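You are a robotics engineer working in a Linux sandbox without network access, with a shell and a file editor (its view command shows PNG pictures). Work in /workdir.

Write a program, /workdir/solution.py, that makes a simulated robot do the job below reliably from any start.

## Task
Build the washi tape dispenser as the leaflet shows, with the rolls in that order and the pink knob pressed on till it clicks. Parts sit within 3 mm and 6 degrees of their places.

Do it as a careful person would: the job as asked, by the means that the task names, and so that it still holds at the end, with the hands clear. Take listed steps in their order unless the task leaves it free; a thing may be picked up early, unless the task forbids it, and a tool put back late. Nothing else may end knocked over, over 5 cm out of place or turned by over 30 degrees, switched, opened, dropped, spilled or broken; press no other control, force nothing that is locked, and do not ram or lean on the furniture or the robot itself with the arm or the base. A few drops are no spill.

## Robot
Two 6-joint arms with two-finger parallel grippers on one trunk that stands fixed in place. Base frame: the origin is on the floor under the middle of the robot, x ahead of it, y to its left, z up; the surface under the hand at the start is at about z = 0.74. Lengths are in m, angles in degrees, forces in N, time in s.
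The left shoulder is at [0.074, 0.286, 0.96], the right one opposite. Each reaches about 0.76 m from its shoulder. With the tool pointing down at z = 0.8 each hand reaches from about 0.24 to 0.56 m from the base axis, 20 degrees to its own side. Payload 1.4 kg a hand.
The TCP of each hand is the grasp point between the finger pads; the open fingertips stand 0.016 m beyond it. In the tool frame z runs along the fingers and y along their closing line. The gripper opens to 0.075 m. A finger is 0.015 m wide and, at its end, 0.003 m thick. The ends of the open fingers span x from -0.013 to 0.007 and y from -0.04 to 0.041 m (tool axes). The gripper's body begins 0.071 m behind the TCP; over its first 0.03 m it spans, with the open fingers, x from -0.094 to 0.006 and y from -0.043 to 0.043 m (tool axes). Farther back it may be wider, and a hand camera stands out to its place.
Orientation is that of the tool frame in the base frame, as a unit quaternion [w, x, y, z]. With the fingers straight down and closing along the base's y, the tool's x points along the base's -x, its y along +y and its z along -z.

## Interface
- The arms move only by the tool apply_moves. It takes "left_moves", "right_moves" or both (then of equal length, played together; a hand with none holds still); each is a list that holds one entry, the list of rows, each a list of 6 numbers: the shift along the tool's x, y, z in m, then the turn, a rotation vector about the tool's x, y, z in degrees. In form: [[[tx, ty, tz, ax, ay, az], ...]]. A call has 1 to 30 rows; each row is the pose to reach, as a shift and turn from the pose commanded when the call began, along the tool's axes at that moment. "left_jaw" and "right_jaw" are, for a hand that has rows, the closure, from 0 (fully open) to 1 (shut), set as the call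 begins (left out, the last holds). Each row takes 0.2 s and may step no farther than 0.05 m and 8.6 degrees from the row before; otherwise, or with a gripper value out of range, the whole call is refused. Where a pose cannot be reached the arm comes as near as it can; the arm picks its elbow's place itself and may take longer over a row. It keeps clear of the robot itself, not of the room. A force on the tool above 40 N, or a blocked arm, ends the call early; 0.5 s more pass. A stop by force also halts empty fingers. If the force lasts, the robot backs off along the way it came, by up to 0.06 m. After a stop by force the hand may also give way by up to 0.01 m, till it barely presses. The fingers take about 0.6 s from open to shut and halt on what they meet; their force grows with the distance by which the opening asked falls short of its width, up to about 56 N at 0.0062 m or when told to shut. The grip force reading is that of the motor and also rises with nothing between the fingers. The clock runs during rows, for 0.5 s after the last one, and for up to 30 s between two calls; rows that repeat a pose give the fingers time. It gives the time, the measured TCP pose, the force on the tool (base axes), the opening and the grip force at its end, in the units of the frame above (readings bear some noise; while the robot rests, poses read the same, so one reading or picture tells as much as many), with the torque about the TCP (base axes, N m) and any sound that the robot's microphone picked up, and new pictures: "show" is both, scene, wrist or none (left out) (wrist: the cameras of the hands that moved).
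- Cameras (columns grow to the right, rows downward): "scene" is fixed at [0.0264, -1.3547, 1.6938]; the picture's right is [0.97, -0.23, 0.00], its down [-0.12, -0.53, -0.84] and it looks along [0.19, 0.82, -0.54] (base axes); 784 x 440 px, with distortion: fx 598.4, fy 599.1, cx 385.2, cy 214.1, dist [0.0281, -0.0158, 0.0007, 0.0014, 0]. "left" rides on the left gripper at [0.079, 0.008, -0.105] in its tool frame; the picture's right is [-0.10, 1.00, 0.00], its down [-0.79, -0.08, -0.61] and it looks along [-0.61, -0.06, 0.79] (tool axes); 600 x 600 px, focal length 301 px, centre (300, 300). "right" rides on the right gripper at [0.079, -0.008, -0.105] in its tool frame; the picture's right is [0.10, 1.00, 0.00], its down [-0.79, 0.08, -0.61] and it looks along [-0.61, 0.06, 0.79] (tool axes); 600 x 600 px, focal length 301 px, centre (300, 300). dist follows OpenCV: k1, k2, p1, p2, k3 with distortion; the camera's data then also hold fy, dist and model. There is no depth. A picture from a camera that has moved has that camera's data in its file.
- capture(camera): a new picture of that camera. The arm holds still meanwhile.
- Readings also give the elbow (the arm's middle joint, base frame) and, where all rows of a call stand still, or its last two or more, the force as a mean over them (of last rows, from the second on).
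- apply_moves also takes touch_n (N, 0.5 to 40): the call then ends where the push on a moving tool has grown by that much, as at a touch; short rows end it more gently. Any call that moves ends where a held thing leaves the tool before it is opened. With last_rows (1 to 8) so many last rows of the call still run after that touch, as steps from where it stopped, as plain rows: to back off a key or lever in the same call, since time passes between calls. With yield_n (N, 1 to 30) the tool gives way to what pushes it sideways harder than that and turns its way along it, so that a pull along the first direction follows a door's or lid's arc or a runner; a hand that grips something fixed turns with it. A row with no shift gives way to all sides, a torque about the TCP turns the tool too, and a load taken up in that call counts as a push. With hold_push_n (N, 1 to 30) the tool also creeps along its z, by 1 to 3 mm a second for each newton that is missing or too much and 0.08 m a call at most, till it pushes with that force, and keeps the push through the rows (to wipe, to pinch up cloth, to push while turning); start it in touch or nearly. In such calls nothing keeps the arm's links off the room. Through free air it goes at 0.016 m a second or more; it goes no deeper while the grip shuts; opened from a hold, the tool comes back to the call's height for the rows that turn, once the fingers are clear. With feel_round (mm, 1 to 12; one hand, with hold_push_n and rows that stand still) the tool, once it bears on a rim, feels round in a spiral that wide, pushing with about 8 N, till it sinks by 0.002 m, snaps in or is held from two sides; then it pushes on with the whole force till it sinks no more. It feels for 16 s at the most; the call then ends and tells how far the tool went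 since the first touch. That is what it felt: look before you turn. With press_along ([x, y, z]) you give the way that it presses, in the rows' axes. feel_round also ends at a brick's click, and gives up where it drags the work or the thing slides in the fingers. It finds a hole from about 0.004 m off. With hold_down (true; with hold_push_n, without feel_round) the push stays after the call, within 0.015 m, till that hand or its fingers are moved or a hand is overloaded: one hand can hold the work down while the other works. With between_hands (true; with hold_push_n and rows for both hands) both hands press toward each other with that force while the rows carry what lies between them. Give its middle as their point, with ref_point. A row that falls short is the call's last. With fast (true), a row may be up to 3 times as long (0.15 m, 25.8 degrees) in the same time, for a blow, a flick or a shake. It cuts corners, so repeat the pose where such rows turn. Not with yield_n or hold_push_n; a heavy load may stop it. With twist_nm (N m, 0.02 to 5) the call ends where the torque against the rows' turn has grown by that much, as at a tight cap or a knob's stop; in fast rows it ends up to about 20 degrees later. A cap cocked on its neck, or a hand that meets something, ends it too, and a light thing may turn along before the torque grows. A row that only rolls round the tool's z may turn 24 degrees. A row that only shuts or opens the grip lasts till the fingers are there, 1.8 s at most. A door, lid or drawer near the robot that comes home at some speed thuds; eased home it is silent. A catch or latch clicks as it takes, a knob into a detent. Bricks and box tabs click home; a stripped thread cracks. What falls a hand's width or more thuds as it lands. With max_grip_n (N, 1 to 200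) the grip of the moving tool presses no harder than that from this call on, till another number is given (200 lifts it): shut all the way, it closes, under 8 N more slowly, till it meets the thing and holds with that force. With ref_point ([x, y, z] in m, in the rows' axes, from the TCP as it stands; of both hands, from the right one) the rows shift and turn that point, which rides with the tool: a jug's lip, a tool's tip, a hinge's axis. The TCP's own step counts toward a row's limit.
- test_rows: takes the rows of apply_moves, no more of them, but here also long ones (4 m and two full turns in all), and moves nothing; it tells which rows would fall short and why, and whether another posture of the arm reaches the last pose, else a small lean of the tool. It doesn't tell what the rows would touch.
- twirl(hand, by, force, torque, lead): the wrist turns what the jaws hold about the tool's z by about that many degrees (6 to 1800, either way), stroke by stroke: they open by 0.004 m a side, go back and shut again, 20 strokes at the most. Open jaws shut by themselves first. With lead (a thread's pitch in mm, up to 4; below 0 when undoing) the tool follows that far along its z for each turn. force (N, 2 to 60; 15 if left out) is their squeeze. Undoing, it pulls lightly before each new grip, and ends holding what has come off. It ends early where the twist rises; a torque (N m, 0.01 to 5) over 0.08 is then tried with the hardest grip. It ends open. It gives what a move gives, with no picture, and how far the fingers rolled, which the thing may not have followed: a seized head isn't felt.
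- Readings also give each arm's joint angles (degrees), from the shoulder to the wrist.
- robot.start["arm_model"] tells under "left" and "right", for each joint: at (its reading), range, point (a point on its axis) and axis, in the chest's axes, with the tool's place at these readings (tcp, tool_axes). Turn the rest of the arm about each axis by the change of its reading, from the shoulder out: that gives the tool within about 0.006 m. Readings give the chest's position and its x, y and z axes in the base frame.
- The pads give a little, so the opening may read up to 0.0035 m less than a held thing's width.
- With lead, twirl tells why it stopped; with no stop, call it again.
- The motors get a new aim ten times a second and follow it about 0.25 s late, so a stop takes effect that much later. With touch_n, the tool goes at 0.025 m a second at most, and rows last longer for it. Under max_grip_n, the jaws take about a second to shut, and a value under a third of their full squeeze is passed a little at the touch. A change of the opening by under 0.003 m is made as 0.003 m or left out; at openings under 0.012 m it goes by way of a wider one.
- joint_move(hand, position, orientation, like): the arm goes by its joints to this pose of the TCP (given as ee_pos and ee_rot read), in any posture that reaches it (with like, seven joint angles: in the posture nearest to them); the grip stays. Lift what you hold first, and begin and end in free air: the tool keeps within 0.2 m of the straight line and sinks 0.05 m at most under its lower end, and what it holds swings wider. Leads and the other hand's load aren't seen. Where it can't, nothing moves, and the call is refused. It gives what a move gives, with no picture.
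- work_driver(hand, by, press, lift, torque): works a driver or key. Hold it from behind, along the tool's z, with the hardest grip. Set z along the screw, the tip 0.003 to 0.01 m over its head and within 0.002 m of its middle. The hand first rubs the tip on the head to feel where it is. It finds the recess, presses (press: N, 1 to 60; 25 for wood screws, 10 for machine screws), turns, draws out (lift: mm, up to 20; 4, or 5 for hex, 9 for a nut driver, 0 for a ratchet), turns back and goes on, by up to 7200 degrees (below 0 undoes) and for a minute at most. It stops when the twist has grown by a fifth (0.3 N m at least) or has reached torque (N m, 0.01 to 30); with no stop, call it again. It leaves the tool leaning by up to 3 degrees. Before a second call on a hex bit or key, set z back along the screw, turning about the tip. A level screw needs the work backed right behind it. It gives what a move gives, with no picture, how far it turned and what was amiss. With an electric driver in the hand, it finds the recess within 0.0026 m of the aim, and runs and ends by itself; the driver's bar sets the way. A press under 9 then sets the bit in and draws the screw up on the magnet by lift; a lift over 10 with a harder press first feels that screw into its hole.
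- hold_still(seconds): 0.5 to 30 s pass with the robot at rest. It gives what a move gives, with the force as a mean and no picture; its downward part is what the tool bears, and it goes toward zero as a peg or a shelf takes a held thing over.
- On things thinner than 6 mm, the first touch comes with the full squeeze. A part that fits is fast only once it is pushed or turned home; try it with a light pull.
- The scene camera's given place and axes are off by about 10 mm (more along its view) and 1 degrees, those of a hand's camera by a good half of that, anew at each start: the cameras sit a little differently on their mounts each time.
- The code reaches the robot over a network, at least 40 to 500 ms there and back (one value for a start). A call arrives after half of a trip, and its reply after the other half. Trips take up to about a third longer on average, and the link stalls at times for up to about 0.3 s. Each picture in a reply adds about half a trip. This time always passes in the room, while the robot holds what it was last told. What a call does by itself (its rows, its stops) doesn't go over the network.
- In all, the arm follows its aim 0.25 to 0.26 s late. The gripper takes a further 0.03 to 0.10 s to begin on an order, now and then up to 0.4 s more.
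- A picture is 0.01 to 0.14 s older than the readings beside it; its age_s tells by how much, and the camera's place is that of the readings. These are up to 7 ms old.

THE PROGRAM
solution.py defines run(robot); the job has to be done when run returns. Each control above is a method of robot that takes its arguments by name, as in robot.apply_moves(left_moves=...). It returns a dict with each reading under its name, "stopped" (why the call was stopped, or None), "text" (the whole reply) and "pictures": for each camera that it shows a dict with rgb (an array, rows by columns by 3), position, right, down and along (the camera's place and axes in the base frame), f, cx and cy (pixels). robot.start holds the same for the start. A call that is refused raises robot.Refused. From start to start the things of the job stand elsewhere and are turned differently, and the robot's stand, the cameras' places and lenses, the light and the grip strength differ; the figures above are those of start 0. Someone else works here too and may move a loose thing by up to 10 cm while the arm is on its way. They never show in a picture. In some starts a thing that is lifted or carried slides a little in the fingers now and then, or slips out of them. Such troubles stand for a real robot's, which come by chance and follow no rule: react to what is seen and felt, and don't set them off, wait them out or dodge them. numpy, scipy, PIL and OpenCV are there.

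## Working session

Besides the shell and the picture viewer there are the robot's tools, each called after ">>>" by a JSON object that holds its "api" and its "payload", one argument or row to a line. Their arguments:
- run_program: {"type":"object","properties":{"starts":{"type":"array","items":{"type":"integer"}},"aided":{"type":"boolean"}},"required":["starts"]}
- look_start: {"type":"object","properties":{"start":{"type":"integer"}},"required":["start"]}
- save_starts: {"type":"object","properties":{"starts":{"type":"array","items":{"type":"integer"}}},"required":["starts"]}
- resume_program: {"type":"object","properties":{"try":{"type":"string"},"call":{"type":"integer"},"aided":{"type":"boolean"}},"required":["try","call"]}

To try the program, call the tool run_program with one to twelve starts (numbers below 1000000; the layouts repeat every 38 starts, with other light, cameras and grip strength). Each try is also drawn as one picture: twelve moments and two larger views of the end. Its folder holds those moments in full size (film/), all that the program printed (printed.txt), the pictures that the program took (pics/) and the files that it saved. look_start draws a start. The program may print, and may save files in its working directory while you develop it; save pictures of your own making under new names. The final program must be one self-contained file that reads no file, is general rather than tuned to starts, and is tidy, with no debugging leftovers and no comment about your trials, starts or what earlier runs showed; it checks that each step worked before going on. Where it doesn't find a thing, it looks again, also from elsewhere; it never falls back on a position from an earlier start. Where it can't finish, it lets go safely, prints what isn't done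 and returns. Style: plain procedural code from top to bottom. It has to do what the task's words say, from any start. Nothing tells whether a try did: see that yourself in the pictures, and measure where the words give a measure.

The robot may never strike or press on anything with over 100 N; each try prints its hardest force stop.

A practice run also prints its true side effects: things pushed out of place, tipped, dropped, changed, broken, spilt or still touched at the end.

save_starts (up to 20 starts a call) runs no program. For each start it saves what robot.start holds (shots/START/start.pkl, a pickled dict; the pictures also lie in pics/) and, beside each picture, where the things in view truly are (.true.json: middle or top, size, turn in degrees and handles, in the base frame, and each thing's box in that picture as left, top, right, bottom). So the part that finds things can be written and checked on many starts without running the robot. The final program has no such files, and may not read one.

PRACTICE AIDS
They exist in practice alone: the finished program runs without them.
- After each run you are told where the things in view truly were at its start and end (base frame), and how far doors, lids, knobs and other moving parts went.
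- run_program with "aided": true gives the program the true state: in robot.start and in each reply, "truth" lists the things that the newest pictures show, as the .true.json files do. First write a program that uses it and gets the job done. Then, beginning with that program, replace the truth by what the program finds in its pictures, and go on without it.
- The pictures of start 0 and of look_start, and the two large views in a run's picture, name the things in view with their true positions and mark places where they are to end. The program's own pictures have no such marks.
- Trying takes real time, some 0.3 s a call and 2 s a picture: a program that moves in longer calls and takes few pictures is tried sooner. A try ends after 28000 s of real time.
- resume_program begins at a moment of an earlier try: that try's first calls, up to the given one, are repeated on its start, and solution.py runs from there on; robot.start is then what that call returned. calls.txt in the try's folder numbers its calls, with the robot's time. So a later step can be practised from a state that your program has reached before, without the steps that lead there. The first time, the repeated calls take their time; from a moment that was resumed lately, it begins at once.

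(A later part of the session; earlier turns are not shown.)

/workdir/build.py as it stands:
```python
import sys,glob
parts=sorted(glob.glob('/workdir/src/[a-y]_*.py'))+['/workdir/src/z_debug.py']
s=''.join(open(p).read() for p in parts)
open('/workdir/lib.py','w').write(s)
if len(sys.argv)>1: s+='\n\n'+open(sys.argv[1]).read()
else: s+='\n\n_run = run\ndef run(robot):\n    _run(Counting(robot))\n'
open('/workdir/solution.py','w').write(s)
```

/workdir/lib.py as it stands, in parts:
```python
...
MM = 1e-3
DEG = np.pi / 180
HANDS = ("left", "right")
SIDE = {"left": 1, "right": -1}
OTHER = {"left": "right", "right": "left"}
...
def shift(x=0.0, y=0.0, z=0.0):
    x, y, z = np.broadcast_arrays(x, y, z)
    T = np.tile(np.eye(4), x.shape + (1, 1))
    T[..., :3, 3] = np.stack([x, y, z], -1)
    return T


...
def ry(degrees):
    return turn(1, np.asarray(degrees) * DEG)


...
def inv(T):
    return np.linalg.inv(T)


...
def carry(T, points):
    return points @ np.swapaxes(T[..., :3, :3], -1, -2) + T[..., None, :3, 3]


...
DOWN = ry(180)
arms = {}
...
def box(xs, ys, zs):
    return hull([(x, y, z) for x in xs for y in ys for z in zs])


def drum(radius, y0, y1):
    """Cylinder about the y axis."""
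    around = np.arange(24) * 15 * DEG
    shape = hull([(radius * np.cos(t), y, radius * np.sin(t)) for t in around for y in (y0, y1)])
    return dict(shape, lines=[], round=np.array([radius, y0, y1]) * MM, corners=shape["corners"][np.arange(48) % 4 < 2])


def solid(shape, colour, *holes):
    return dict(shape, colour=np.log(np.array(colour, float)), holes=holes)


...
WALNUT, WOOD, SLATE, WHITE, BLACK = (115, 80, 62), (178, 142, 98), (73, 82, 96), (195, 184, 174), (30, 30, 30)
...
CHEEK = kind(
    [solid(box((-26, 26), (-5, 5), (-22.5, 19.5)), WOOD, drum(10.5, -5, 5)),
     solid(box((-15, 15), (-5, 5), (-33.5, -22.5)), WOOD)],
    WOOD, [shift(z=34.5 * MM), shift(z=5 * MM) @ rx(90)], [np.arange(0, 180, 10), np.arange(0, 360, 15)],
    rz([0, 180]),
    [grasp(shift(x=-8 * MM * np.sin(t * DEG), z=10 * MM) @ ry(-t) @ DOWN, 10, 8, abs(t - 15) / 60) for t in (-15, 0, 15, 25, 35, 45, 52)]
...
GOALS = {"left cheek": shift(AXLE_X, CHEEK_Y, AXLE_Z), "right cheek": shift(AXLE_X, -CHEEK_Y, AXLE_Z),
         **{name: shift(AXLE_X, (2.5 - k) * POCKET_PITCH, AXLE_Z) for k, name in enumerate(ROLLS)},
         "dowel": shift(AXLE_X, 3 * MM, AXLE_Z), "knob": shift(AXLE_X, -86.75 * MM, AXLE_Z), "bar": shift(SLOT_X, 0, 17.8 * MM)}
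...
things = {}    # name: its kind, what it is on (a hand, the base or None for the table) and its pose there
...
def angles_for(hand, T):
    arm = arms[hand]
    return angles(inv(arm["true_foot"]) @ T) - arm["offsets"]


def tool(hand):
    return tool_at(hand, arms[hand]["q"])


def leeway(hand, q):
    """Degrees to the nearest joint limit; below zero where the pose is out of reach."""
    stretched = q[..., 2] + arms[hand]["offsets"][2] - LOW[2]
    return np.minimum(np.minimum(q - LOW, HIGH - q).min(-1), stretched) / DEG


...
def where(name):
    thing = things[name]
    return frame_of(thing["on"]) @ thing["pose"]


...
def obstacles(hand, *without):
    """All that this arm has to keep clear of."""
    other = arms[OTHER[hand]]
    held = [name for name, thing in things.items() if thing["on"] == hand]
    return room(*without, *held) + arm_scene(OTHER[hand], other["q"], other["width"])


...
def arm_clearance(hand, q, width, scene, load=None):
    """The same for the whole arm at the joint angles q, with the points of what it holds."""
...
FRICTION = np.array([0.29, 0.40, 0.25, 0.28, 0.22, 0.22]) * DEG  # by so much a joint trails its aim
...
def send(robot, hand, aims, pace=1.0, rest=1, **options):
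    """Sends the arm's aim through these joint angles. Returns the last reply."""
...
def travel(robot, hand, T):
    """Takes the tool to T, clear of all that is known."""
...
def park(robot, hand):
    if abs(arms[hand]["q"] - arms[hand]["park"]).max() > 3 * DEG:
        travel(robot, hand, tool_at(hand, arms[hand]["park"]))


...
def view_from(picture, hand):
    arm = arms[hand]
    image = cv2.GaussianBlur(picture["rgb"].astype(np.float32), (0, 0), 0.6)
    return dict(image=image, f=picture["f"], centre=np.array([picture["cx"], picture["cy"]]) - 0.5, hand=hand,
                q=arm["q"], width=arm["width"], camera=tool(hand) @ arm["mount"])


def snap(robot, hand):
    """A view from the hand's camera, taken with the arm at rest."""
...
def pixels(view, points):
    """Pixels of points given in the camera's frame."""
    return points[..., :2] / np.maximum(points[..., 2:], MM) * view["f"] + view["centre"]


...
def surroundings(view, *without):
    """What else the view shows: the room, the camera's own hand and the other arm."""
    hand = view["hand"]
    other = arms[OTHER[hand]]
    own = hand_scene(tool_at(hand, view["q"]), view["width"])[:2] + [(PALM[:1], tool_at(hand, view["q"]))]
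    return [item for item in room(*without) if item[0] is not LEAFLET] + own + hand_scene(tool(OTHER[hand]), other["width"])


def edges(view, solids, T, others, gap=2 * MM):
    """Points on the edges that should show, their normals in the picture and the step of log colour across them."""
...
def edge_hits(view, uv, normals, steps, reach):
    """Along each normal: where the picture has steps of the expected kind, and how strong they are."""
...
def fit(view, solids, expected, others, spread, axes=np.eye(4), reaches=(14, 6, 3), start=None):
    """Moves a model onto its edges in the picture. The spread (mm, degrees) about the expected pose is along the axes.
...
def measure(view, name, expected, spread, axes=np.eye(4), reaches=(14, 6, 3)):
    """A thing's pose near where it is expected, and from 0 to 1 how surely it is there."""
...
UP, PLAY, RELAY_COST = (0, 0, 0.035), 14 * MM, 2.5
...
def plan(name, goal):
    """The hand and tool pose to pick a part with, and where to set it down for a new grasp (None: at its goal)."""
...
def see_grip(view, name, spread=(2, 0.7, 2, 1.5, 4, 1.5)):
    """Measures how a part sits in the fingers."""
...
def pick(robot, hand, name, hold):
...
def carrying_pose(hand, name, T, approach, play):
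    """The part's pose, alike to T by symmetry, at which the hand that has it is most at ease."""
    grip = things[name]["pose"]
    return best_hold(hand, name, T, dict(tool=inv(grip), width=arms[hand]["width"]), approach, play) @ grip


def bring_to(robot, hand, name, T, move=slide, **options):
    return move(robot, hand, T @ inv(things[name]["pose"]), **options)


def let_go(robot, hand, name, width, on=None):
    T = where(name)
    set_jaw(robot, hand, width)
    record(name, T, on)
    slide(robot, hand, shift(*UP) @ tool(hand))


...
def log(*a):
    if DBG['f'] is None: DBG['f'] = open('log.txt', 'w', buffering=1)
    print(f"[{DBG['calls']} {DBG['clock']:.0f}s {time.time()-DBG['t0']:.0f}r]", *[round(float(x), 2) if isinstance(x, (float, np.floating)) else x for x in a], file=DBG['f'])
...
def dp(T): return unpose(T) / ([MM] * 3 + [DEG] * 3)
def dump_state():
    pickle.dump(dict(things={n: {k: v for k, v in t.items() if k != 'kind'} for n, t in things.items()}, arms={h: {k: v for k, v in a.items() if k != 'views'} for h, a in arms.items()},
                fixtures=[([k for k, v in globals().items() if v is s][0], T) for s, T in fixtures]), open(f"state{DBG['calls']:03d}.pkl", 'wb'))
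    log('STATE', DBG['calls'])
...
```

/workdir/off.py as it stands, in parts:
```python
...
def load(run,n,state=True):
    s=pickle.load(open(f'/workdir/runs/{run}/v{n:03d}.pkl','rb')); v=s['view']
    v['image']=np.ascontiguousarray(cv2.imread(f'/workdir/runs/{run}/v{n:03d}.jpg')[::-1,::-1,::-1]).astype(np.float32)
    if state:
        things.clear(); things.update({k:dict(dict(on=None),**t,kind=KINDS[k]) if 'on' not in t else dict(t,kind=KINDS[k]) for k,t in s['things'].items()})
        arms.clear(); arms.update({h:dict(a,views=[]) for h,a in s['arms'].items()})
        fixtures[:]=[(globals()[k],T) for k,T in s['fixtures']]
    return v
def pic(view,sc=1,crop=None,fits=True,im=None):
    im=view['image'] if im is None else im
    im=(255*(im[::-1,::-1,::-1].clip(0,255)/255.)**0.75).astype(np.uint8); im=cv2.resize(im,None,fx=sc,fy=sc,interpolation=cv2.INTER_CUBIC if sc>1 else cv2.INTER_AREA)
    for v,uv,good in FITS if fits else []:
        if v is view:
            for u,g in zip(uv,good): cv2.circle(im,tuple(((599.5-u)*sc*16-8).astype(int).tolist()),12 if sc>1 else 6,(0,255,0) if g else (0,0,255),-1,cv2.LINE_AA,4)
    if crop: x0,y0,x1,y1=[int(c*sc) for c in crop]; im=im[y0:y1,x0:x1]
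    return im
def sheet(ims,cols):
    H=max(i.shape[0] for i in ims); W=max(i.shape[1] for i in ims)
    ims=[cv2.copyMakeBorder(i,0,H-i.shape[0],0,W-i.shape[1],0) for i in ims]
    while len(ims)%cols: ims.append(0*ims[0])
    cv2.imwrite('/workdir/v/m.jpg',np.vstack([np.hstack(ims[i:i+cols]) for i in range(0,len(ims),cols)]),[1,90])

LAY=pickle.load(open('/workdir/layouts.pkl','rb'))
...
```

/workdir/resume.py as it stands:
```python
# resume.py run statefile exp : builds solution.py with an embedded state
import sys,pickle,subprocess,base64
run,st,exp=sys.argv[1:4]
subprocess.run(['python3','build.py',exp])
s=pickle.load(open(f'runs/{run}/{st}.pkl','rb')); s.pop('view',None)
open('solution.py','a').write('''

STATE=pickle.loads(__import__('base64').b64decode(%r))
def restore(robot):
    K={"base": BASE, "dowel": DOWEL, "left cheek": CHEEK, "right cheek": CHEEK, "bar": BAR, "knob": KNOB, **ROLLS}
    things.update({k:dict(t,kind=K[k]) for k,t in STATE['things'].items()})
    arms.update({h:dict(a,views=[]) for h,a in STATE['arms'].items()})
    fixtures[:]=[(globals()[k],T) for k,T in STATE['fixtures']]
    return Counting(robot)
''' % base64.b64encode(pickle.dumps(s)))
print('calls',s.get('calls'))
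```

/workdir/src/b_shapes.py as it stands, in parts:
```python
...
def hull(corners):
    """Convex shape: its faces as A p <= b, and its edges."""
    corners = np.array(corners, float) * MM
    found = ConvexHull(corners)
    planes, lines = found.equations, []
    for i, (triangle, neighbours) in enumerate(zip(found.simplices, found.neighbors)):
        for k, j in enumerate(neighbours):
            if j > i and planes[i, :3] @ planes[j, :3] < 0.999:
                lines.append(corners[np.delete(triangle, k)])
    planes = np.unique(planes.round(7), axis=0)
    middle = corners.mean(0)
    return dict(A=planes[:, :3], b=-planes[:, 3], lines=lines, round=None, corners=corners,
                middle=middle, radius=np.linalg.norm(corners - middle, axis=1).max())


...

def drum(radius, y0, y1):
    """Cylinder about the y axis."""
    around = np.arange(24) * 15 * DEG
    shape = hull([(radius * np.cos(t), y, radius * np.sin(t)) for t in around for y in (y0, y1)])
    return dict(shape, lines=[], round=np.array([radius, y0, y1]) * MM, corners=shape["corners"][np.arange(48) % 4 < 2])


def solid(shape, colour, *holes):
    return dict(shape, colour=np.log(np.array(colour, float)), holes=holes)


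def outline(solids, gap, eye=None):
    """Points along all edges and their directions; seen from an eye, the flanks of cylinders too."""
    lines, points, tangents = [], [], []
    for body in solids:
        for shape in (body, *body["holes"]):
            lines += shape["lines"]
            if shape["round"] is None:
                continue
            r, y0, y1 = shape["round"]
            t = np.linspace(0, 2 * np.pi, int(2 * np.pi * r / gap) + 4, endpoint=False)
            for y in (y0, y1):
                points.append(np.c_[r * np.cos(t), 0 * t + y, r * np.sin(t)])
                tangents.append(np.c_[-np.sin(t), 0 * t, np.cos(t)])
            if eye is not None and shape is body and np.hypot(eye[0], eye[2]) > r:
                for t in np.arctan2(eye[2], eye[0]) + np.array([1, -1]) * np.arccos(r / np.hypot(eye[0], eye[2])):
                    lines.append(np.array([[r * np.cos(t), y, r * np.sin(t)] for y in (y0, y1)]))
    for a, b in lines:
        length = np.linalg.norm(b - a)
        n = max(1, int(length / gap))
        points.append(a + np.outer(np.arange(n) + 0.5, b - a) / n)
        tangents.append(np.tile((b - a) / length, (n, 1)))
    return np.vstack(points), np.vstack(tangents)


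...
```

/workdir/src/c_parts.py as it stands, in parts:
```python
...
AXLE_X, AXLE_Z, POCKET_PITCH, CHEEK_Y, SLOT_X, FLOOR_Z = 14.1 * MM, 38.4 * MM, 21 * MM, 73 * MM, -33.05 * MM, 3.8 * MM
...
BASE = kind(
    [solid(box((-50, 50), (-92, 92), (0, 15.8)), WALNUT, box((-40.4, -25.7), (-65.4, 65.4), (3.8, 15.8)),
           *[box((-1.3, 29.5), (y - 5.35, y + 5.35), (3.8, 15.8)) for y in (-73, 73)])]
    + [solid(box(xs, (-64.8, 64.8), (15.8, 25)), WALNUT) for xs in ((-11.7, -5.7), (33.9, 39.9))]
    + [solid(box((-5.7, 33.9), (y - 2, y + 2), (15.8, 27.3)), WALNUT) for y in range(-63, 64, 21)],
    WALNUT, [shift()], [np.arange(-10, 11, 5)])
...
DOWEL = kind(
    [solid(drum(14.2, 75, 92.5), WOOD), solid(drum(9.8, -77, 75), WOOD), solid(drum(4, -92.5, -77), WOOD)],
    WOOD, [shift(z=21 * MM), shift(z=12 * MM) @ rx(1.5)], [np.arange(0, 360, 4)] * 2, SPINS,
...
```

```bash
cd /workdir && grep -v VIEW runs/014_start0/log.txt | cut -c1-330
```

```text
[4 129s 6r] still moving [ 0.04  0.08 -0.06  0.08 -0.04 -0.03]
[5 130s 7r] measure left cheek 0.89 1.0 0.99 [-0.27  0.49 -0.15] [-1.85  0.47  1.81]
[8 135s 9r] at grasp [-0.61  0.11 -0.6   0.09 -0.02 -0.08]
[9 137s 11r] width 9.2 10.0
[11 140s 14r] measure left cheek 0.93 1.0 0.83 [-0.21 -0.08 -0.85] [-0.75 -0.54  0.31]
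[11 140s 14r] grip [  -0.38   -0.52   18.37    1.33 -179.95   -0.33]
[12 141s 15r] measure left cheek 0.98 1.0 0.8 [-0.01 -0.09 -0.01] [-0.13  0.    0.29]
[12 141s 15r] grip [ -0.26  -0.52  18.08  -1.34 179.95   0.36]
[14 145s 19r] still moving [ 0.04 -0.05  0.1  -0.09 -0.1  -0.04]
[15 147s 21r] measure base 1.0 0.95 0.9 [-0.01  0.4  -0.17] [-2.13  0.05 -0.03]
[16 149s 23r] TRY 0 0 [-0.12 -0.82 10.75 -0.25  0.06 -0.04]
[17 166s 45r] TEXT left ['the left tool went since the first touch: [0.0008, 0.0, -0.0003]']
[17 166s 45r] after None [-0.19 -2.39  8.32 -0.73  0.97  0.21]
[18 166s 47r] synced [-0.74 -2.07 10.33 -0.85  1.08  0.21]
[19 169s 49r] measure base 1.0 0.93 0.88 [-0.01  0.01 -0.16] [-0.26 -1.19  0.09]
[19 169s 49r] seen [-0.48 -0.85 10.06 -0.84  1.07  0.38]
[21 171s 52r] still moving [ 0.01  0.08 -0.08  0.11 -0.05 -0.01]
[22 173s 53r] measure base 1.0 0.93 0.88 [ 0.1  -0.03 -0.  ] [0.06 0.33 0.42]
[23 175s 55r] TRY 1.5 0 [ 1.53 -1.03 10.46  0.12  0.2   0.01]
[24 193s 77r] TEXT left ['the left tool went since the first touch: [0.001, -0.0002, 0.0]']
[24 193s 77r] after None [ 2.42 -2.27  8.17 -0.24  0.32 -0.64]
[25 193s 79r] synced [ 1.9  -2.91 10.57 -0.48  0.43 -0.72]
[26 195s 81r] still moving [ 0.01 -0.07  0.18 -0.21  0.05 -0.02]
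[27 196s 83r] measure base 1.0 0.92 0.88 [-0.13 -0.06  0.03] [ 0.32 -0.04 -0.26]
[27 196s 83r] seen [ 1.76 -2.84 10.65 -0.35  0.38 -0.75]
[29 199s 87r] measure base 1.0 0.92 0.87 [0.12 0.08 0.07] [0.02 0.12 0.21]
[30 201s 88r] TRY 0 1.5 [ 0.57  0.79 12.15  0.01 -0.16 -0.11]
[31 220s 117r] TEXT left ['the left tool went since the first touch: [0.0004, 0.0002, 0.0]']
[31 220s 117r] after None [ 1.83  1.13 -2.75 -0.47 -0.28 -0.33]
[32 220s 119r] synced [ 1.65  0.82 -0.46 -0.58 -0.28 -0.33]
[33 223s 121r] measure base 1.0 0.93 0.9 [-0.11 -0.07  0.12] [ 1.19  0.64 -0.08]
[33 223s 121r] seen [ 0.77  0.03 -0.36 -0.47 -0.21 -0.44]
[35 226s 125r] still moving [ 0.18 -0.03  0.02 -0.09  0.04 -0.07]
[36 227s 127r] measure base 1.0 0.94 0.89 [ 0.04 -0.01 -0.14] [-0.57  0.28  0.1 ]
[37 229s 128r] TRY -1.5 -1.5 [-0.27 -2.21 11.44 -0.14 -0.2  -0.08]
[38 247s 162r] TEXT left ['the left tool went since the first touch: [0.0007, 0.0, -0.0001]']
[38 247s 162r] after None [-0.48 -3.96  8.34 -0.85 -0.09 -0.86]
[39 247s 165r] synced [-0.27 -3.38 10.33 -0.97 -0.09 -0.76]
[40 249s 168r] measure base 1.0 0.92 0.86 [ 0.05  0.03 -0.05] [-0.31 -1.05 -0.4 ]
[40 249s 168r] seen [-0.04 -2.3  10.48 -1.02 -0.13 -0.68]
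[42 252s 173r] measure base 1.0 0.92 0.87 [-0.05 -0.11  0.01] [0.44 0.28 0.4 ]
[43 254s 175r] TRY 2 -2 [ 1.53 -0.82  9.45 -0.05  0.34 -0.16]
[44 272s 206r] TEXT left ['the left tool went since the first touch: [-0.0003, 0.0003, -0.0005]']
[44 272s 206r] after None [ 1.34  0.67 -2.83 -0.18 -0.23 -1.08]
[45 272s 209r] synced [ 0.99  0.42 -0.65 -0.29 -0.23 -1.01]
[46 274s 211r] still moving [ 0.11  0.04 -0.03 -0.01 -0.    0.  ]
[47 276s 214r] measure base 1.0 0.93 0.89 [0.01 0.13 0.16] [ 0.52  0.54 -0.32]
[47 276s 214r] seen [ 0.68 -0.2  -0.51 -0.3  -0.36 -1.18]
[49 279s 217r] still moving [ 0.01  0.03 -0.22  0.19 -0.   -0.01]
[50 280s 219r] still moving [-0.02 -0.09  0.12 -0.14  0.05 -0.1 ]
[51 282s 221r] measure base 1.0 0.95 0.89 [ 0.03 -0.07 -0.18] [-0.37  0.09  0.26]
[52 283s 222r] TRY -2.5 1 [-2.66  1.12 11.45  0.03  0.16 -0.09]
[53 301s 253r] TEXT left ['the left tool went since the first touch: [0.0007, -0.0002, -0.0005]']
[53 301s 253r] after None [-2.39 -0.82  7.66 -0.91  0.38 -0.35]
[54 301s 256r] synced [-2.11 -0.25 10.05 -1.14  0.37 -0.23]
[55 304s 258r] measure base 0.99 0.95 0.89 [-0.07  0.02 -0.09] [-0.21 -1.06 -0.32]
[55 304s 258r] seen [-1.88  0.74 10.07 -1.07  0.35 -0.19]
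[57 307s 261r] still moving [ 0.02 -0.15  0.23 -0.23 -0.05  0.09]
[58 308s 263r] measure base 1.0 0.95 0.91 [0.01 0.   0.08] [-0.3   0.03  0.66]
[59 310s 265r] TRY 0 0 [ 0.67  0.07 10.85 -0.48  0.01 -0.  ]
[60 328s 295r] TEXT left ['the left tool went since the first touch: [0.0007, -0.0001, 0.0]']
[60 328s 295r] after None [ 2.35  0.33 -2.64 -0.15  0.25 -0.69]
[61 328s 297r] synced [ 1.41  0.26 -0.43 -0.27  0.36 -0.8 ]
[62 331s 299r] measure base 1.0 0.93 0.9 [0.03 0.07 0.03] [ 0.52  0.42 -0.59]
[62 331s 299r] seen [ 1.05 -0.27 -0.17 -0.3   0.3  -0.78]
```

```bash
cd /workdir && cat > exp/closeup.py <<'E'
def look_at(robot, hand, point, way, dist):
    """camera at point - way*dist"""
    way=np.array(way,float); way/=np.linalg.norm(way)
    rng=np.random.default_rng(0)
    R=np.tile(np.eye(4),(6000,1,1)); R[:,:3,:3]=Rotation.random(6000,random_state=1).as_matrix()
    best=None
    for d in (dist,dist*1.2,dist*1.5,dist*2):
        cams=shift(*(point-way*d))@R
        loc=carry(inv(cams),point[None])[:,0]
        ok=(loc[:,2]>0.8*d)&(loc[:,1]<0.1*d)
        tools=cams[ok]@inv(arms[hand]['mount']); q=angles_for(hand,tools)
        k=leeway(hand,q)>5; q,tools=q[k],tools[k]
        if not len(q): continue
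        gap=arm_clearance(hand,q,0.075,obstacles(hand))
        if gap.max()>0.012:
            i=(np.minimum(gap,0.025)/MM+np.minimum(leeway(hand,q),20)/2).argmax()
            try: travel(robot,hand,tools[i])
            except Failed as e: log('F',e); continue
            log('look',way,d,gap[i]/MM); return snap(robot,hand)
    log('no look',way)
def run(robot):
    robot=restore(robot); hand='left'; name='left cheek'
    park(robot,'left')
    tip=(where('dowel')@shift(y=-0.082))[:3,3]
    for way in ((1,0.3,-1.2),(0,0,-1),(0,1,-1),(0,1,-.4)): look_at(robot,'right',tip,way,0.1)
    pick(robot,hand,name,CHEEK['grasps'][1]); see_grip(snap(robot,hand),name)
    bring_to(robot,hand,name,shift(0.40,0.05,0.92),travel)
    for way in ((0,1,0),(1,1,0.3),(1,0.3,0.2),(0.3,1,-0.6),(0.3,1,0.6)): look_at(robot,'right',(where(name)@shift(z=-0.02))[:3,3],way,0.09)
    park(robot,'right'); dump_state()
    bring_to(robot,hand,name,shift(0.40,0.2,0.83),travel)
    let_go(robot,hand,name,0.04); things[name]['pose']=None
    hand,hold,stop=plan('knob',where('base')@GOALS['knob'])
    pick(robot,hand,'knob',hold); see_grip(snap(robot,hand),'knob')
    T=carrying_pose(hand,'knob',shift(0.42,-0.02,0.92),UP,0.003)
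    bring_to(robot,hand,'knob',T,travel)
    for way in ((0,-1,0),(.6,-1,0),(0,-1,-.6)): look_at(robot,OTHER[hand],where('knob')[:3,3],way,0.09)
    dump_state()
E
python3 resume.py 012_start0 state057 exp/closeup.py
```

```text
calls None
```

>>> {"api": "resume_program", "payload": {
  "try": "012_start0",
  "call": 57
}}

```text
start 0: the program crashed; ended at 216 s after 38 calls; force stops 0; side effects: none; picture: runs/015_start0/film.png
truly, at the start (base frame, m): dispenser cheek middle [0.29, 0.2, 0.773], turned -90.0 degrees; dispenser cheek middle [0.29, -0.14, 0.773], turned -90.0 degrees; patterned roll middle [0.322, -0.294, 0.753], turned 170.0 degrees; patterned roll middle [0.538, 0.149, 0.753], turned 106.0 degrees; patterned roll middle [0.514, -0.215, 0.753], turned -54.0 degrees; patterned roll middle [0.483, 0.283, 0.753], turned -63.0 degrees; patterned roll middle [0.497, -0.133, 0.753], turned -130.0 degrees; patterned roll middle [0.325, 0.295, 0.753], turned 110.0 degrees; dowel middle [0.263, 0.031, 0.767], turned 0.0 degrees; tear bar middle [0.382, 0.202, 0.762], turned 88.0 degrees; end knob middle [0.208, 0.025, 0.753], turned 154.0 degrees; taping board middle [0.38, 0.03, 0.751], turned -90.0 degrees; dispenser base middle [0.426, 0.03, 0.76], turned -90.0 degrees; tape dispenser leaflet middle [0.699, -0.06, 0.873], turned -86.0 degrees
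truly, at the end (base frame, m): dispenser cheek middle [0.436, 0.185, 0.772], turned -91.0 degrees; dispenser cheek middle [0.29, -0.14, 0.773], turned -90.0 degrees; patterned roll middle [0.322, -0.294, 0.753], turned 170.0 degrees; patterned roll middle [0.514, -0.215, 0.753], turned -54.0 degrees; patterned roll middle [0.483, 0.283, 0.753], turned -63.0 degrees; patterned roll middle [0.497, -0.133, 0.753], turned -130.0 degrees; patterned roll middle [0.325, 0.295, 0.753], turned 110.0 degrees; dowel middle [0.263, 0.031, 0.767], turned 0.0 degrees; tear bar middle [0.381, 0.202, 0.762], turned 89.0 degrees; end knob middle [0.208, 0.025, 0.753], turned 154.0 degrees; dispenser base middle [0.426, 0.03, 0.76], turned -90.0 degrees; taping board middle [0.38, 0.03, 0.751], turned -90.0 degrees; tape dispenser leaflet middle [0.699, -0.06, 0.873], turned -86.0 degrees
Traceback (most recent call last):
  File "solution.py", line 1285, in run
    hand,hold,stop=plan('knob',where('base')@GOALS['knob'])
                   ~~~~^^^^^^^^^^^^^^^^^^^^^^^^^^^^^^^^^^^^
  File "solution.py", line 1078, in plan
    raise Failed("no grasp within reach")
<run_path>.Failed: no grasp within reach
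```

```bash
cd /workdir && cat runs/015_start0/log.txt | cut -c1-230
```

```text
[1 124s 3r] look [ 0.63  0.19 -0.75] 0.2 25.21
[2 125s 4r] VIEW 0 right
[3 128s 6r] look [ 0.  0. -1.] 0.12 22.04
[4 129s 8r] VIEW 1 right
[5 132s 10r] look [ 0.    0.71 -0.71] 0.1 19.23
[6 134s 12r] still moving [-0.02 -0.06  0.15 -0.24 -0.04 -0.12]
[7 135s 13r] VIEW 2 right
[8 138s 15r] look [ 0.    0.93 -0.37] 0.15 24.62
[9 139s 16r] VIEW 3 right
[13 148s 22r] still moving [-0.    0.1  -0.08  0.09 -0.04  0.  ]
[14 150s 23r] VIEW 4 left
[14 150s 23r] measure left cheek 0.9 1.0 0.99 [-0.61  0.38 -0.17] [-1.56  0.28  1.81]
[15 152s 24r] at grasp [-0.5   0.39 -0.71  0.1  -0.26  0.03]
[16 154s 27r] width 9.2 10.0
[18 157s 31r] VIEW 5 left
[18 157s 31r] measure left cheek 0.92 1.0 0.8 [-0.33  0.13 -0.1 ] [ 0.33 -0.35 -0.05]
[20 165s 39r] look [0. 1. 0.] 0.09 19.31
[21 166s 40r] still moving [ 0.01  0.04 -0.13  0.17  0.05  0.17]
[22 168s 41r] VIEW 6 right
[23 171s 45r] look [0.69 0.69 0.21] 0.09 22.0
[24 172s 47r] VIEW 7 right
[25 176s 50r] look [0.94 0.28 0.19] 0.09 16.58
[26 178s 51r] still moving [ 0.05  0.02  0.03 -0.07 -0.18 -0.05]
[27 179s 53r] VIEW 8 right
[29 188s 60r] look [ 0.25  0.83 -0.5 ] 0.09 20.36
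[30 190s 62r] VIEW 9 right
[32 203s 73r] look [0.25 0.83 0.5 ] 0.14 15.37
[33 204s 75r] still moving [-0.01  0.01  0.05 -0.22 -0.03 -0.02]
[34 205s 76r] VIEW 10 right
[35 210s 80r] STATE 35
[38 216s 85r] plan knob left 0 inf inf None
```

```bash
cd /workdir && cat > /tmp/t.py <<'E'
exec(open('/workdir/off.py').read())
ims=[]
for n,name,off in ((1,'dowel',shift(y=-.075)),(2,'dowel',shift(y=-.075)),(6,'left cheek',shift(z=-.008)),(7,'left cheek',shift(z=-.008)),(8,'left cheek',shift(z=-.008)),(10,'left cheek',shift(z=-.008))):
    v=load('015_start0',n); T,s=measure(v,name,where(name),(5,5,5,5,5,5))
    P=(inv(v['camera'])@T@off)[:3,3]; u=599-pixels(v,P); r=max(0.04*301/P[2]*(0.7 if name=='dowel' else 1),20)
    ims.append(cv2.resize(pic(v,4,(max(u[0]-r,0),max(u[1]-r,0),u[0]+r,u[1]+r)),(480,480),interpolation=cv2.INTER_AREA))
sheet(ims,3)
E
python3 /tmp/t.py
```

```text
(no output)
```

View /workdir/v/m.jpg

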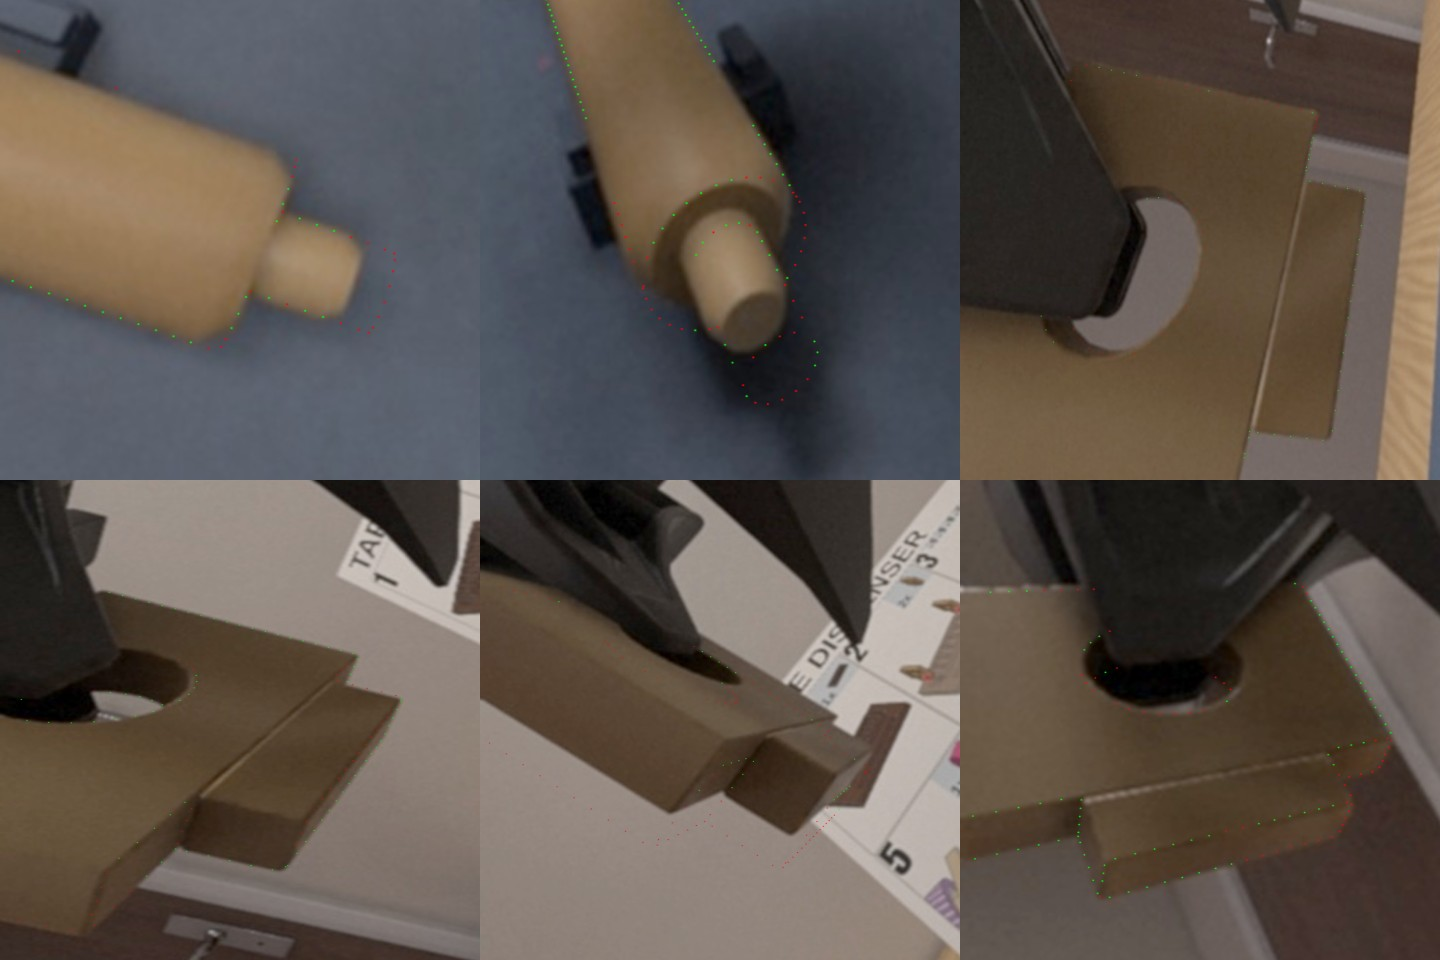

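```bash
cd /workdir && cat > geo4.py <<'E'
exec(open('/workdir/off.py').read())
import copy
def residual(v,solids,T,others):
    T,_=fit(v,solids,T,others,(5,5,5,5,5,5),reaches=(6,3))
    p,n,s=edges(v,solids,T,others,1*MM); uv=pixels(v,carry(inv(v['camera'])@T,p))
    pl,st=edge_hits(v,uv,n,s,3)
    return T,(st.clip(0,.5)*2/(1+(pl/0.6)**2)).max(1).mean()
def tune(name,make,x,steps,cases,passes=3):
    data=[]
    for run,n in cases:
        v=load(run,n); o=surroundings(v,name); T,s=fit(v,make(x),where(name),o,(5,5,5,5,5,5),reaches=(20,10,6,3)); print(run,n,s)
        if s>0.45: data.append([v,T,o])
    def score(x,keep=False):
        so=make(x); r=[residual(v,so,T,o) for v,T,o in data]
        if keep:
            for d,(T,_) in zip(data,r): d[1]=T
        return np.mean([a for _,a in r])
    best=score(x,True)
    for p in range(passes):
        for k in steps:
            for sg in (1,-1):
                moved=False
                while True:
                    y=dict(x); y[k]+=sg*steps[k]/(1.6**p); s=score(y)
                    if s<=best: break
                    x,best,moved=y,s,True
                if moved: break
            best=score(x,True)
        print(round(best,3),{k:round(v,2) for k,v in x.items()},flush=True)
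    return x,data
E
cat > /tmp/t.py <<'E'
exec(open('/workdir/geo4.py').read())
print([ (t['name'],t['size']) for t in LAY[0]][6:])
def cheek(x): return [solid(box((-26,26),(-x['t'],x['t']),(-x['sh'],x['top'])),WOOD,drum(x['r'],-x['t'],x['t'])),solid(box((-x['w'],x['w']),(-x['tt'],x['tt']),(-x['bot'],-x['sh'])),WOOD)]
tune('left cheek',cheek,dict(t=5,sh=22.5,top=19.5,r=10.5,w=15,tt=5,bot=33.5),dict(t=.15,sh=.4,top=.4,r=.3,w=.3,tt=.15,bot=.4),[('015_start0',n) for n in (4,5,6,7,9,10)])
E
python3 /tmp/t.py
```

```text
[('patterned roll', [0.045, 0.045, 0.015]), ('patterned roll', [0.045, 0.045, 0.015]), ('dowel', [0.029, 0.029, 0.185]), ('tear bar', [0.13, 0.014, 0.033]), ('end knob', [0.029, 0.029, 0.018]), ('taping board', [0.8, 0.33, 0.023]), ('dispenser base', [0.184, 0.1, 0.028]), ('tape dispenser leaflet', [0.42, 0.193, 0.265])]
015_start0 4 0.8725490196078431
015_start0 5 0.9054054054054054
015_start0 6 0.5222222222222223
015_start0 7 0.6440677966101694
015_start0 9 0.819047619047619
015_start0 10 0.6048387096774194
0.636 {'t': 5, 'sh': 22.5, 'top': 19.5, 'r': 10.5, 'w': 15, 'tt': 5.15, 'bot': 33.5}
0.643 {'t': 5, 'sh': 22.5, 'top': 19.5, 'r': 10.5, 'w': 15, 'tt': 4.96, 'bot': 33.5}
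0.648 {'t': 5, 'sh': 22.34, 'top': 19.5, 'r': 10.5, 'w': 15, 'tt': 4.96, 'bot': 33.5}
```

```bash
cd /workdir && python3 - <<'E'
p='src/b_shapes.py'; s=open(p).read()
a=s.index('def drum'); b=s.index('def solid')
s=s[:a]+'''def drum(radius, y0, y1, taper=0.0):
    """Cylinder about the y axis; its radius at y0 is less by the taper."""
    rims = np.array([(radius - taper, y0), (radius, y1)])
    shape = hull([(r * np.cos(t), y, r * np.sin(t)) for t in np.arange(24) * 15 * DEG for r, y in rims])
    return dict(shape, lines=[], rims=rims * MM, corners=shape["corners"][np.arange(48) % 4 < 2])


'''+s[b:]
s=s.replace('lines=lines, round=None,','lines=lines, rims=(),')
a=s.index('            if shape["round"] is None:'); b=s.index('    for a, b in lines:')
s=s[:a]+'''            for r, y in shape["rims"]:
                t = np.linspace(0, 2 * np.pi, int(2 * np.pi * r / gap) + 4, endpoint=False)
                points.append(np.c_[r * np.cos(t), 0 * t + y, r * np.sin(t)])
                tangents.append(np.c_[-np.sin(t), 0 * t, np.cos(t)])
            if eye is not None and shape is body and len(body["rims"]) and np.hypot(eye[0], eye[2]) > r:
                for t in np.arctan2(eye[2], eye[0]) + np.array([1, -1]) * np.arccos(r / np.hypot(eye[0], eye[2])):
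                    lines.append(np.array([[r * np.cos(t), y, r * np.sin(t)] for r, y in body["rims"]]))
'''+s[b:]
open(p,'w').write(s)
E
python3 build.py; cat > /tmp/t.py <<'E'
exec(open('/workdir/geo4.py').read())
def dowel(x): return [solid(drum(x['R'],x['h'],92.5),WOOD),solid(drum(x['r'],x['e']+x['cl'],x['h']),WOOD),solid(drum(x['r'],x['e'],x['e']+x['cl'],x['c']),WOOD),
   solid(drum(x['p'],-90.5,x['e']),WOOD),solid(drum(x['p'],-92.5,-90.5,x['pc']),WOOD)]
x,data=tune('dowel',dowel,dict(R=14.2,h=76,r=9.8,e=-80.5,cl=4,c=2,p=4.5,pc=1.2),dict(R=.2,h=.7,r=.15,e=.7,cl=.8,c=.4,p=.25,pc=.3),[('015_start0',n) for n in (0,1,2,3)]+[('010_start7',14),('010_start7',16),('010_start0',7)])
FITS.clear(); ims=[]
for v,T,o in data[:6]:
    fit(v,dowel(x),T,o,(5,5,5,5,5,5),reaches=(3,)); uv=599-FITS[-1][1]; lo=np.maximum(uv.min(0)-10,0); hi=uv.max(0)+10
    ims.append(pic(v,2,(*lo,*hi))[:500,:640])
sheet(ims,3)
E
python3 /tmp/t.py
```

```text
015_start0 0 0.6768558951965066
015_start0 1 0.8070175438596491
015_start0 2 0.85
015_start0 3 0.5580357142857143Traceback (most recent call last):
  File "/tmp/t.py", line 4, in <module>
    x,data=tune('dowel',dowel,dict(R=14.2,h=76,r=9.8,e=-80.5,cl=4,c=2,p=4.5,pc=1.2),dict(R=.2,h=.7,r=.15,e=.7,cl=.8,c=.4,p=.25,pc=.3),[('015_start0',n) for n in (0,1,2,3)]+[('010_start7',14),('010_start7',16),('010_start0',7)])
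           ~~~~^^^^^^^^^^^^^^^^^^^^^^^^^^^^^^^^^^^^^^^^^^^^^^^^^^^^^^^^^^^^^^^^^^^^^^^^^^^^^^^^^^^^^^^^^^^^^^^^^^^^^^^^^^^^^^^^^^^^^^^^^^^^^^^^^^^^^^^^^^^^^^^^^^^^^^^^^^^^^^^^^^^^^^^^^^^^^^^^^^^^^^^^^^^^^^^^^^^^^^^^^^^^^^^^^^^^
  File "<string>", line 11, in tune
  File "<string>", line 357, in where
ValueError: matmul: Input operand 1 does not have enough dimensions (has 0, gufunc core with signature (n?,k),(k,m?)->(n?,m?) requires 1)
```

View /workdir/v/m.jpg

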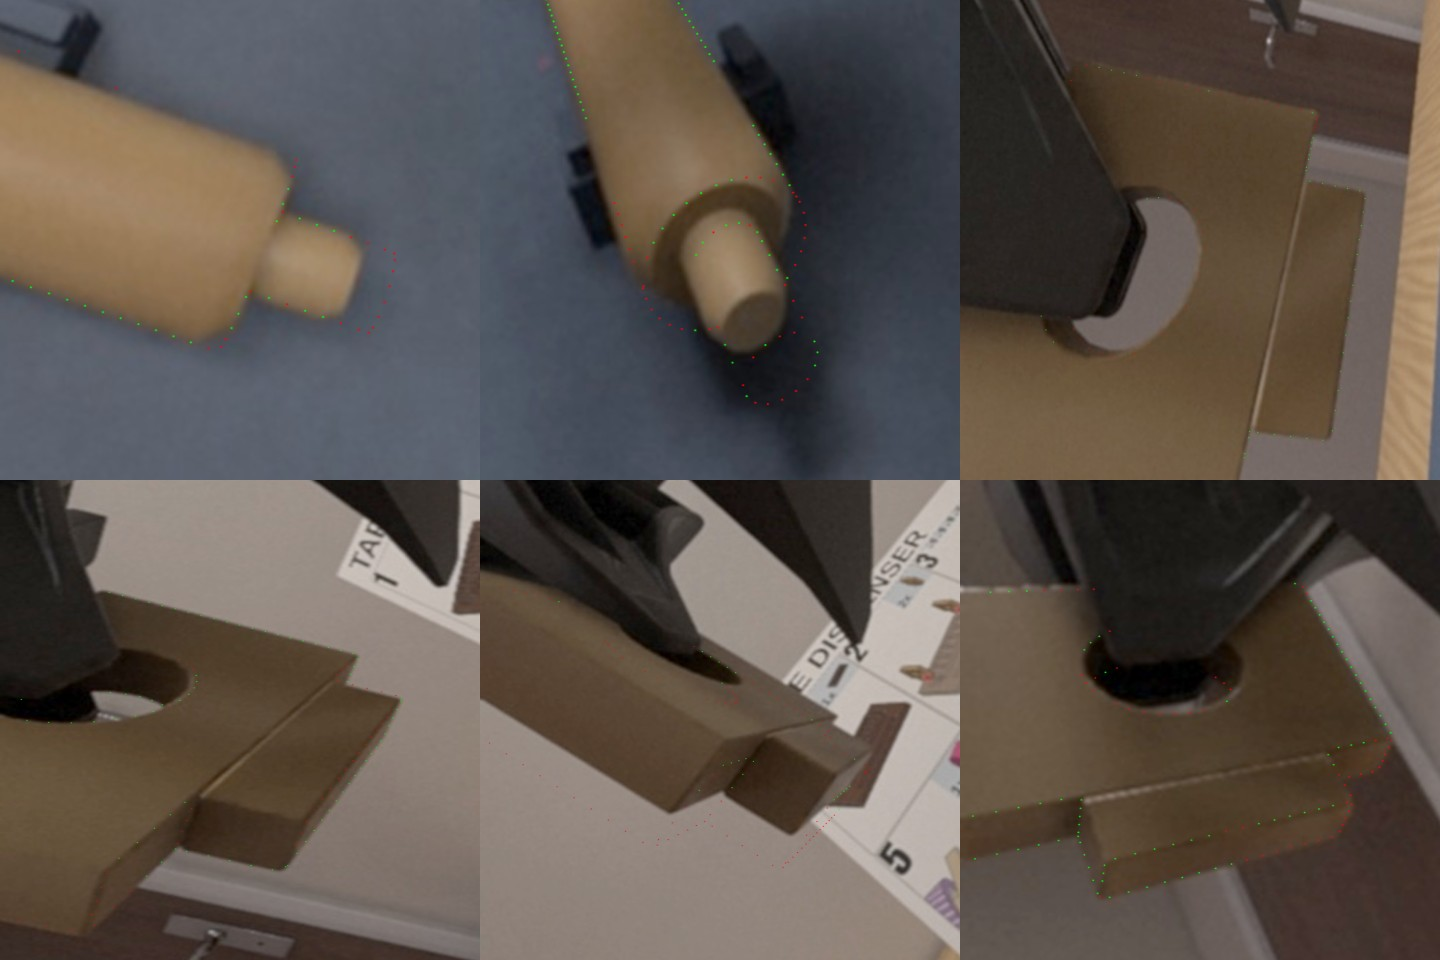

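```bash
cd /workdir && sed -i "s/+\[('010_start7',14),('010_start7',16),('010_start0',7)\]/+[('012_start0',n) for n in (20,28,37,38)]/" /tmp/t.py && python3 /tmp/t.py
```

```text
015_start0 0 0.6768558951965066
015_start0 1 0.8070175438596491
015_start0 2 0.85
015_start0 3 0.5580357142857143
012_start0 20 0.6605504587155964
012_start0 28 0.7368421052631579
012_start0 37 0.7222222222222222
012_start0 38 0.0
0.646 {'R': 15.2, 'h': 76.7, 'r': 9.95, 'e': -81.2, 'cl': 5.6, 'c': 2, 'p': 4.25, 'pc': 0.9}
0.665 {'R': 15.2, 'h': 76.7, 'r': 10.14, 'e': -80.76, 'cl': 4.6, 'c': 2, 'p': 4.25, 'pc': 0.71}
0.665 {'R': 15.28, 'h': 76.43, 'r': 10.14, 'e': -80.76, 'cl': 4.91, 'c': 2, 'p': 4.45, 'pc': 0.71}
```

View /workdir/v/m.jpg

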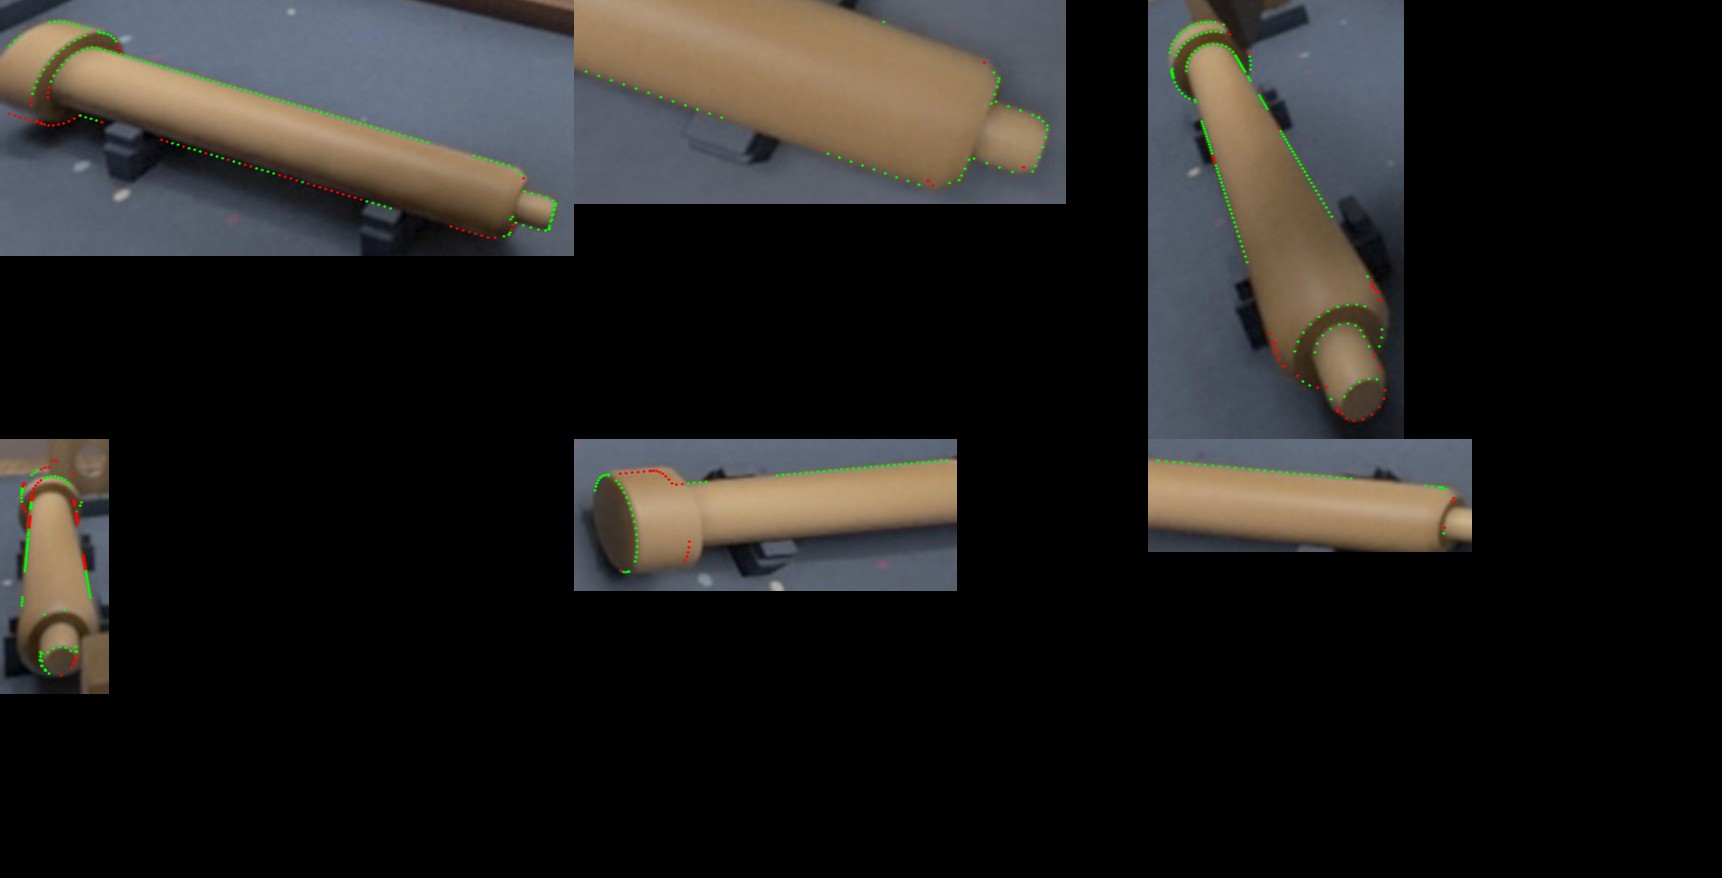

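```bash
cd /workdir && python3 - <<'E'
p='/workdir/src/c_parts.py'; s=open(p).read()
s=s.replace('''[solid(drum(14.2, 75, 92.5), WOOD), solid(drum(9.8, -77, 75), WOOD), solid(drum(4, -92.5, -77), WOOD)]''','''[solid(drum(*size), WOOD) for size in ((14.3, 75, 92.5), (9.8, -77, 75), (9.8, -81.3, -77, 2), (4.2, -90.5, -81.3), (4.2, -92.5, -90.5, 0.9))]''')
open(p,'w').write(s)
E
cat > exp/rep.py <<'E'
def run(robot):
    robot=restore(robot)
  
    for hand in HANDS:
        park(robot,OTHER[hand])
        B=where('base').copy()
        T0=B@shift(AXLE_X,CHEEK_Y*SIDE[hand],0.065)@ry(-15)@DOWN
        travel(robot,hand,shift(z=0.01)@T0)
        def report(tag,d,r):
            v=view_from(r['pictures'][hand],hand); T,s=fit(v,BASE['solids'],B,surroundings(v,'base'),(3,3,3,1,1,1),reaches=(8,4,3))
            log(tag,d,'read',dp(shift(*-T0[:3,3])@tool(hand)@inv(T0)@shift(*T0[:3,3])),'seen',dp(shift(*-T0[:3,3])@B@inv(T)@tool(hand)@inv(T0)@shift(*T0[:3,3]))[:3])
        ds=[(0,0)]*4+[(.4,0),(.8,0),(1.2,0),(0,.4),(0,.8),(0,1.2),(0,0)]
        for d in ds:
            T=shift(d[0]*MM,d[1]*MM)@T0; q=angles_for(hand,T); up=angles_for(hand,shift(z=0.012)@T)
            way=np.where(abs(q-up)>1e-9,np.sign(q-up),1); side=np.array([1,0,0,0,1,1])*way*1.0*DEG
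            aims=[up-side-way*FRICTION,up-side-way*FRICTION,up+way*FRICTION,up+way*FRICTION,(up+q)/2+way*FRICTION,q+way*FRICTION]
            r=send(robot,hand,aims,rest=2,show='wrist'); report('uni',d,r)
        log({k:v for k,v in r.items() if k.startswith(hand)})
        for d in ds:
            T=shift(d[0]*MM,d[1]*MM)@T0; q=angles_for(hand,T)
            amp=np.linspace(2.2,0.3,14)*(-1)**np.arange(14)
            aims=[q+a*FRICTION*[1,1,-1,1,1,1] for a in np.repeat(amp,2)]+[q]
            r=send(robot,hand,aims,rest=1,show='wrist'); report('dith',d,r)
E
python3 resume.py 012_start0 state057 exp/rep.py
```

```text
calls None
```

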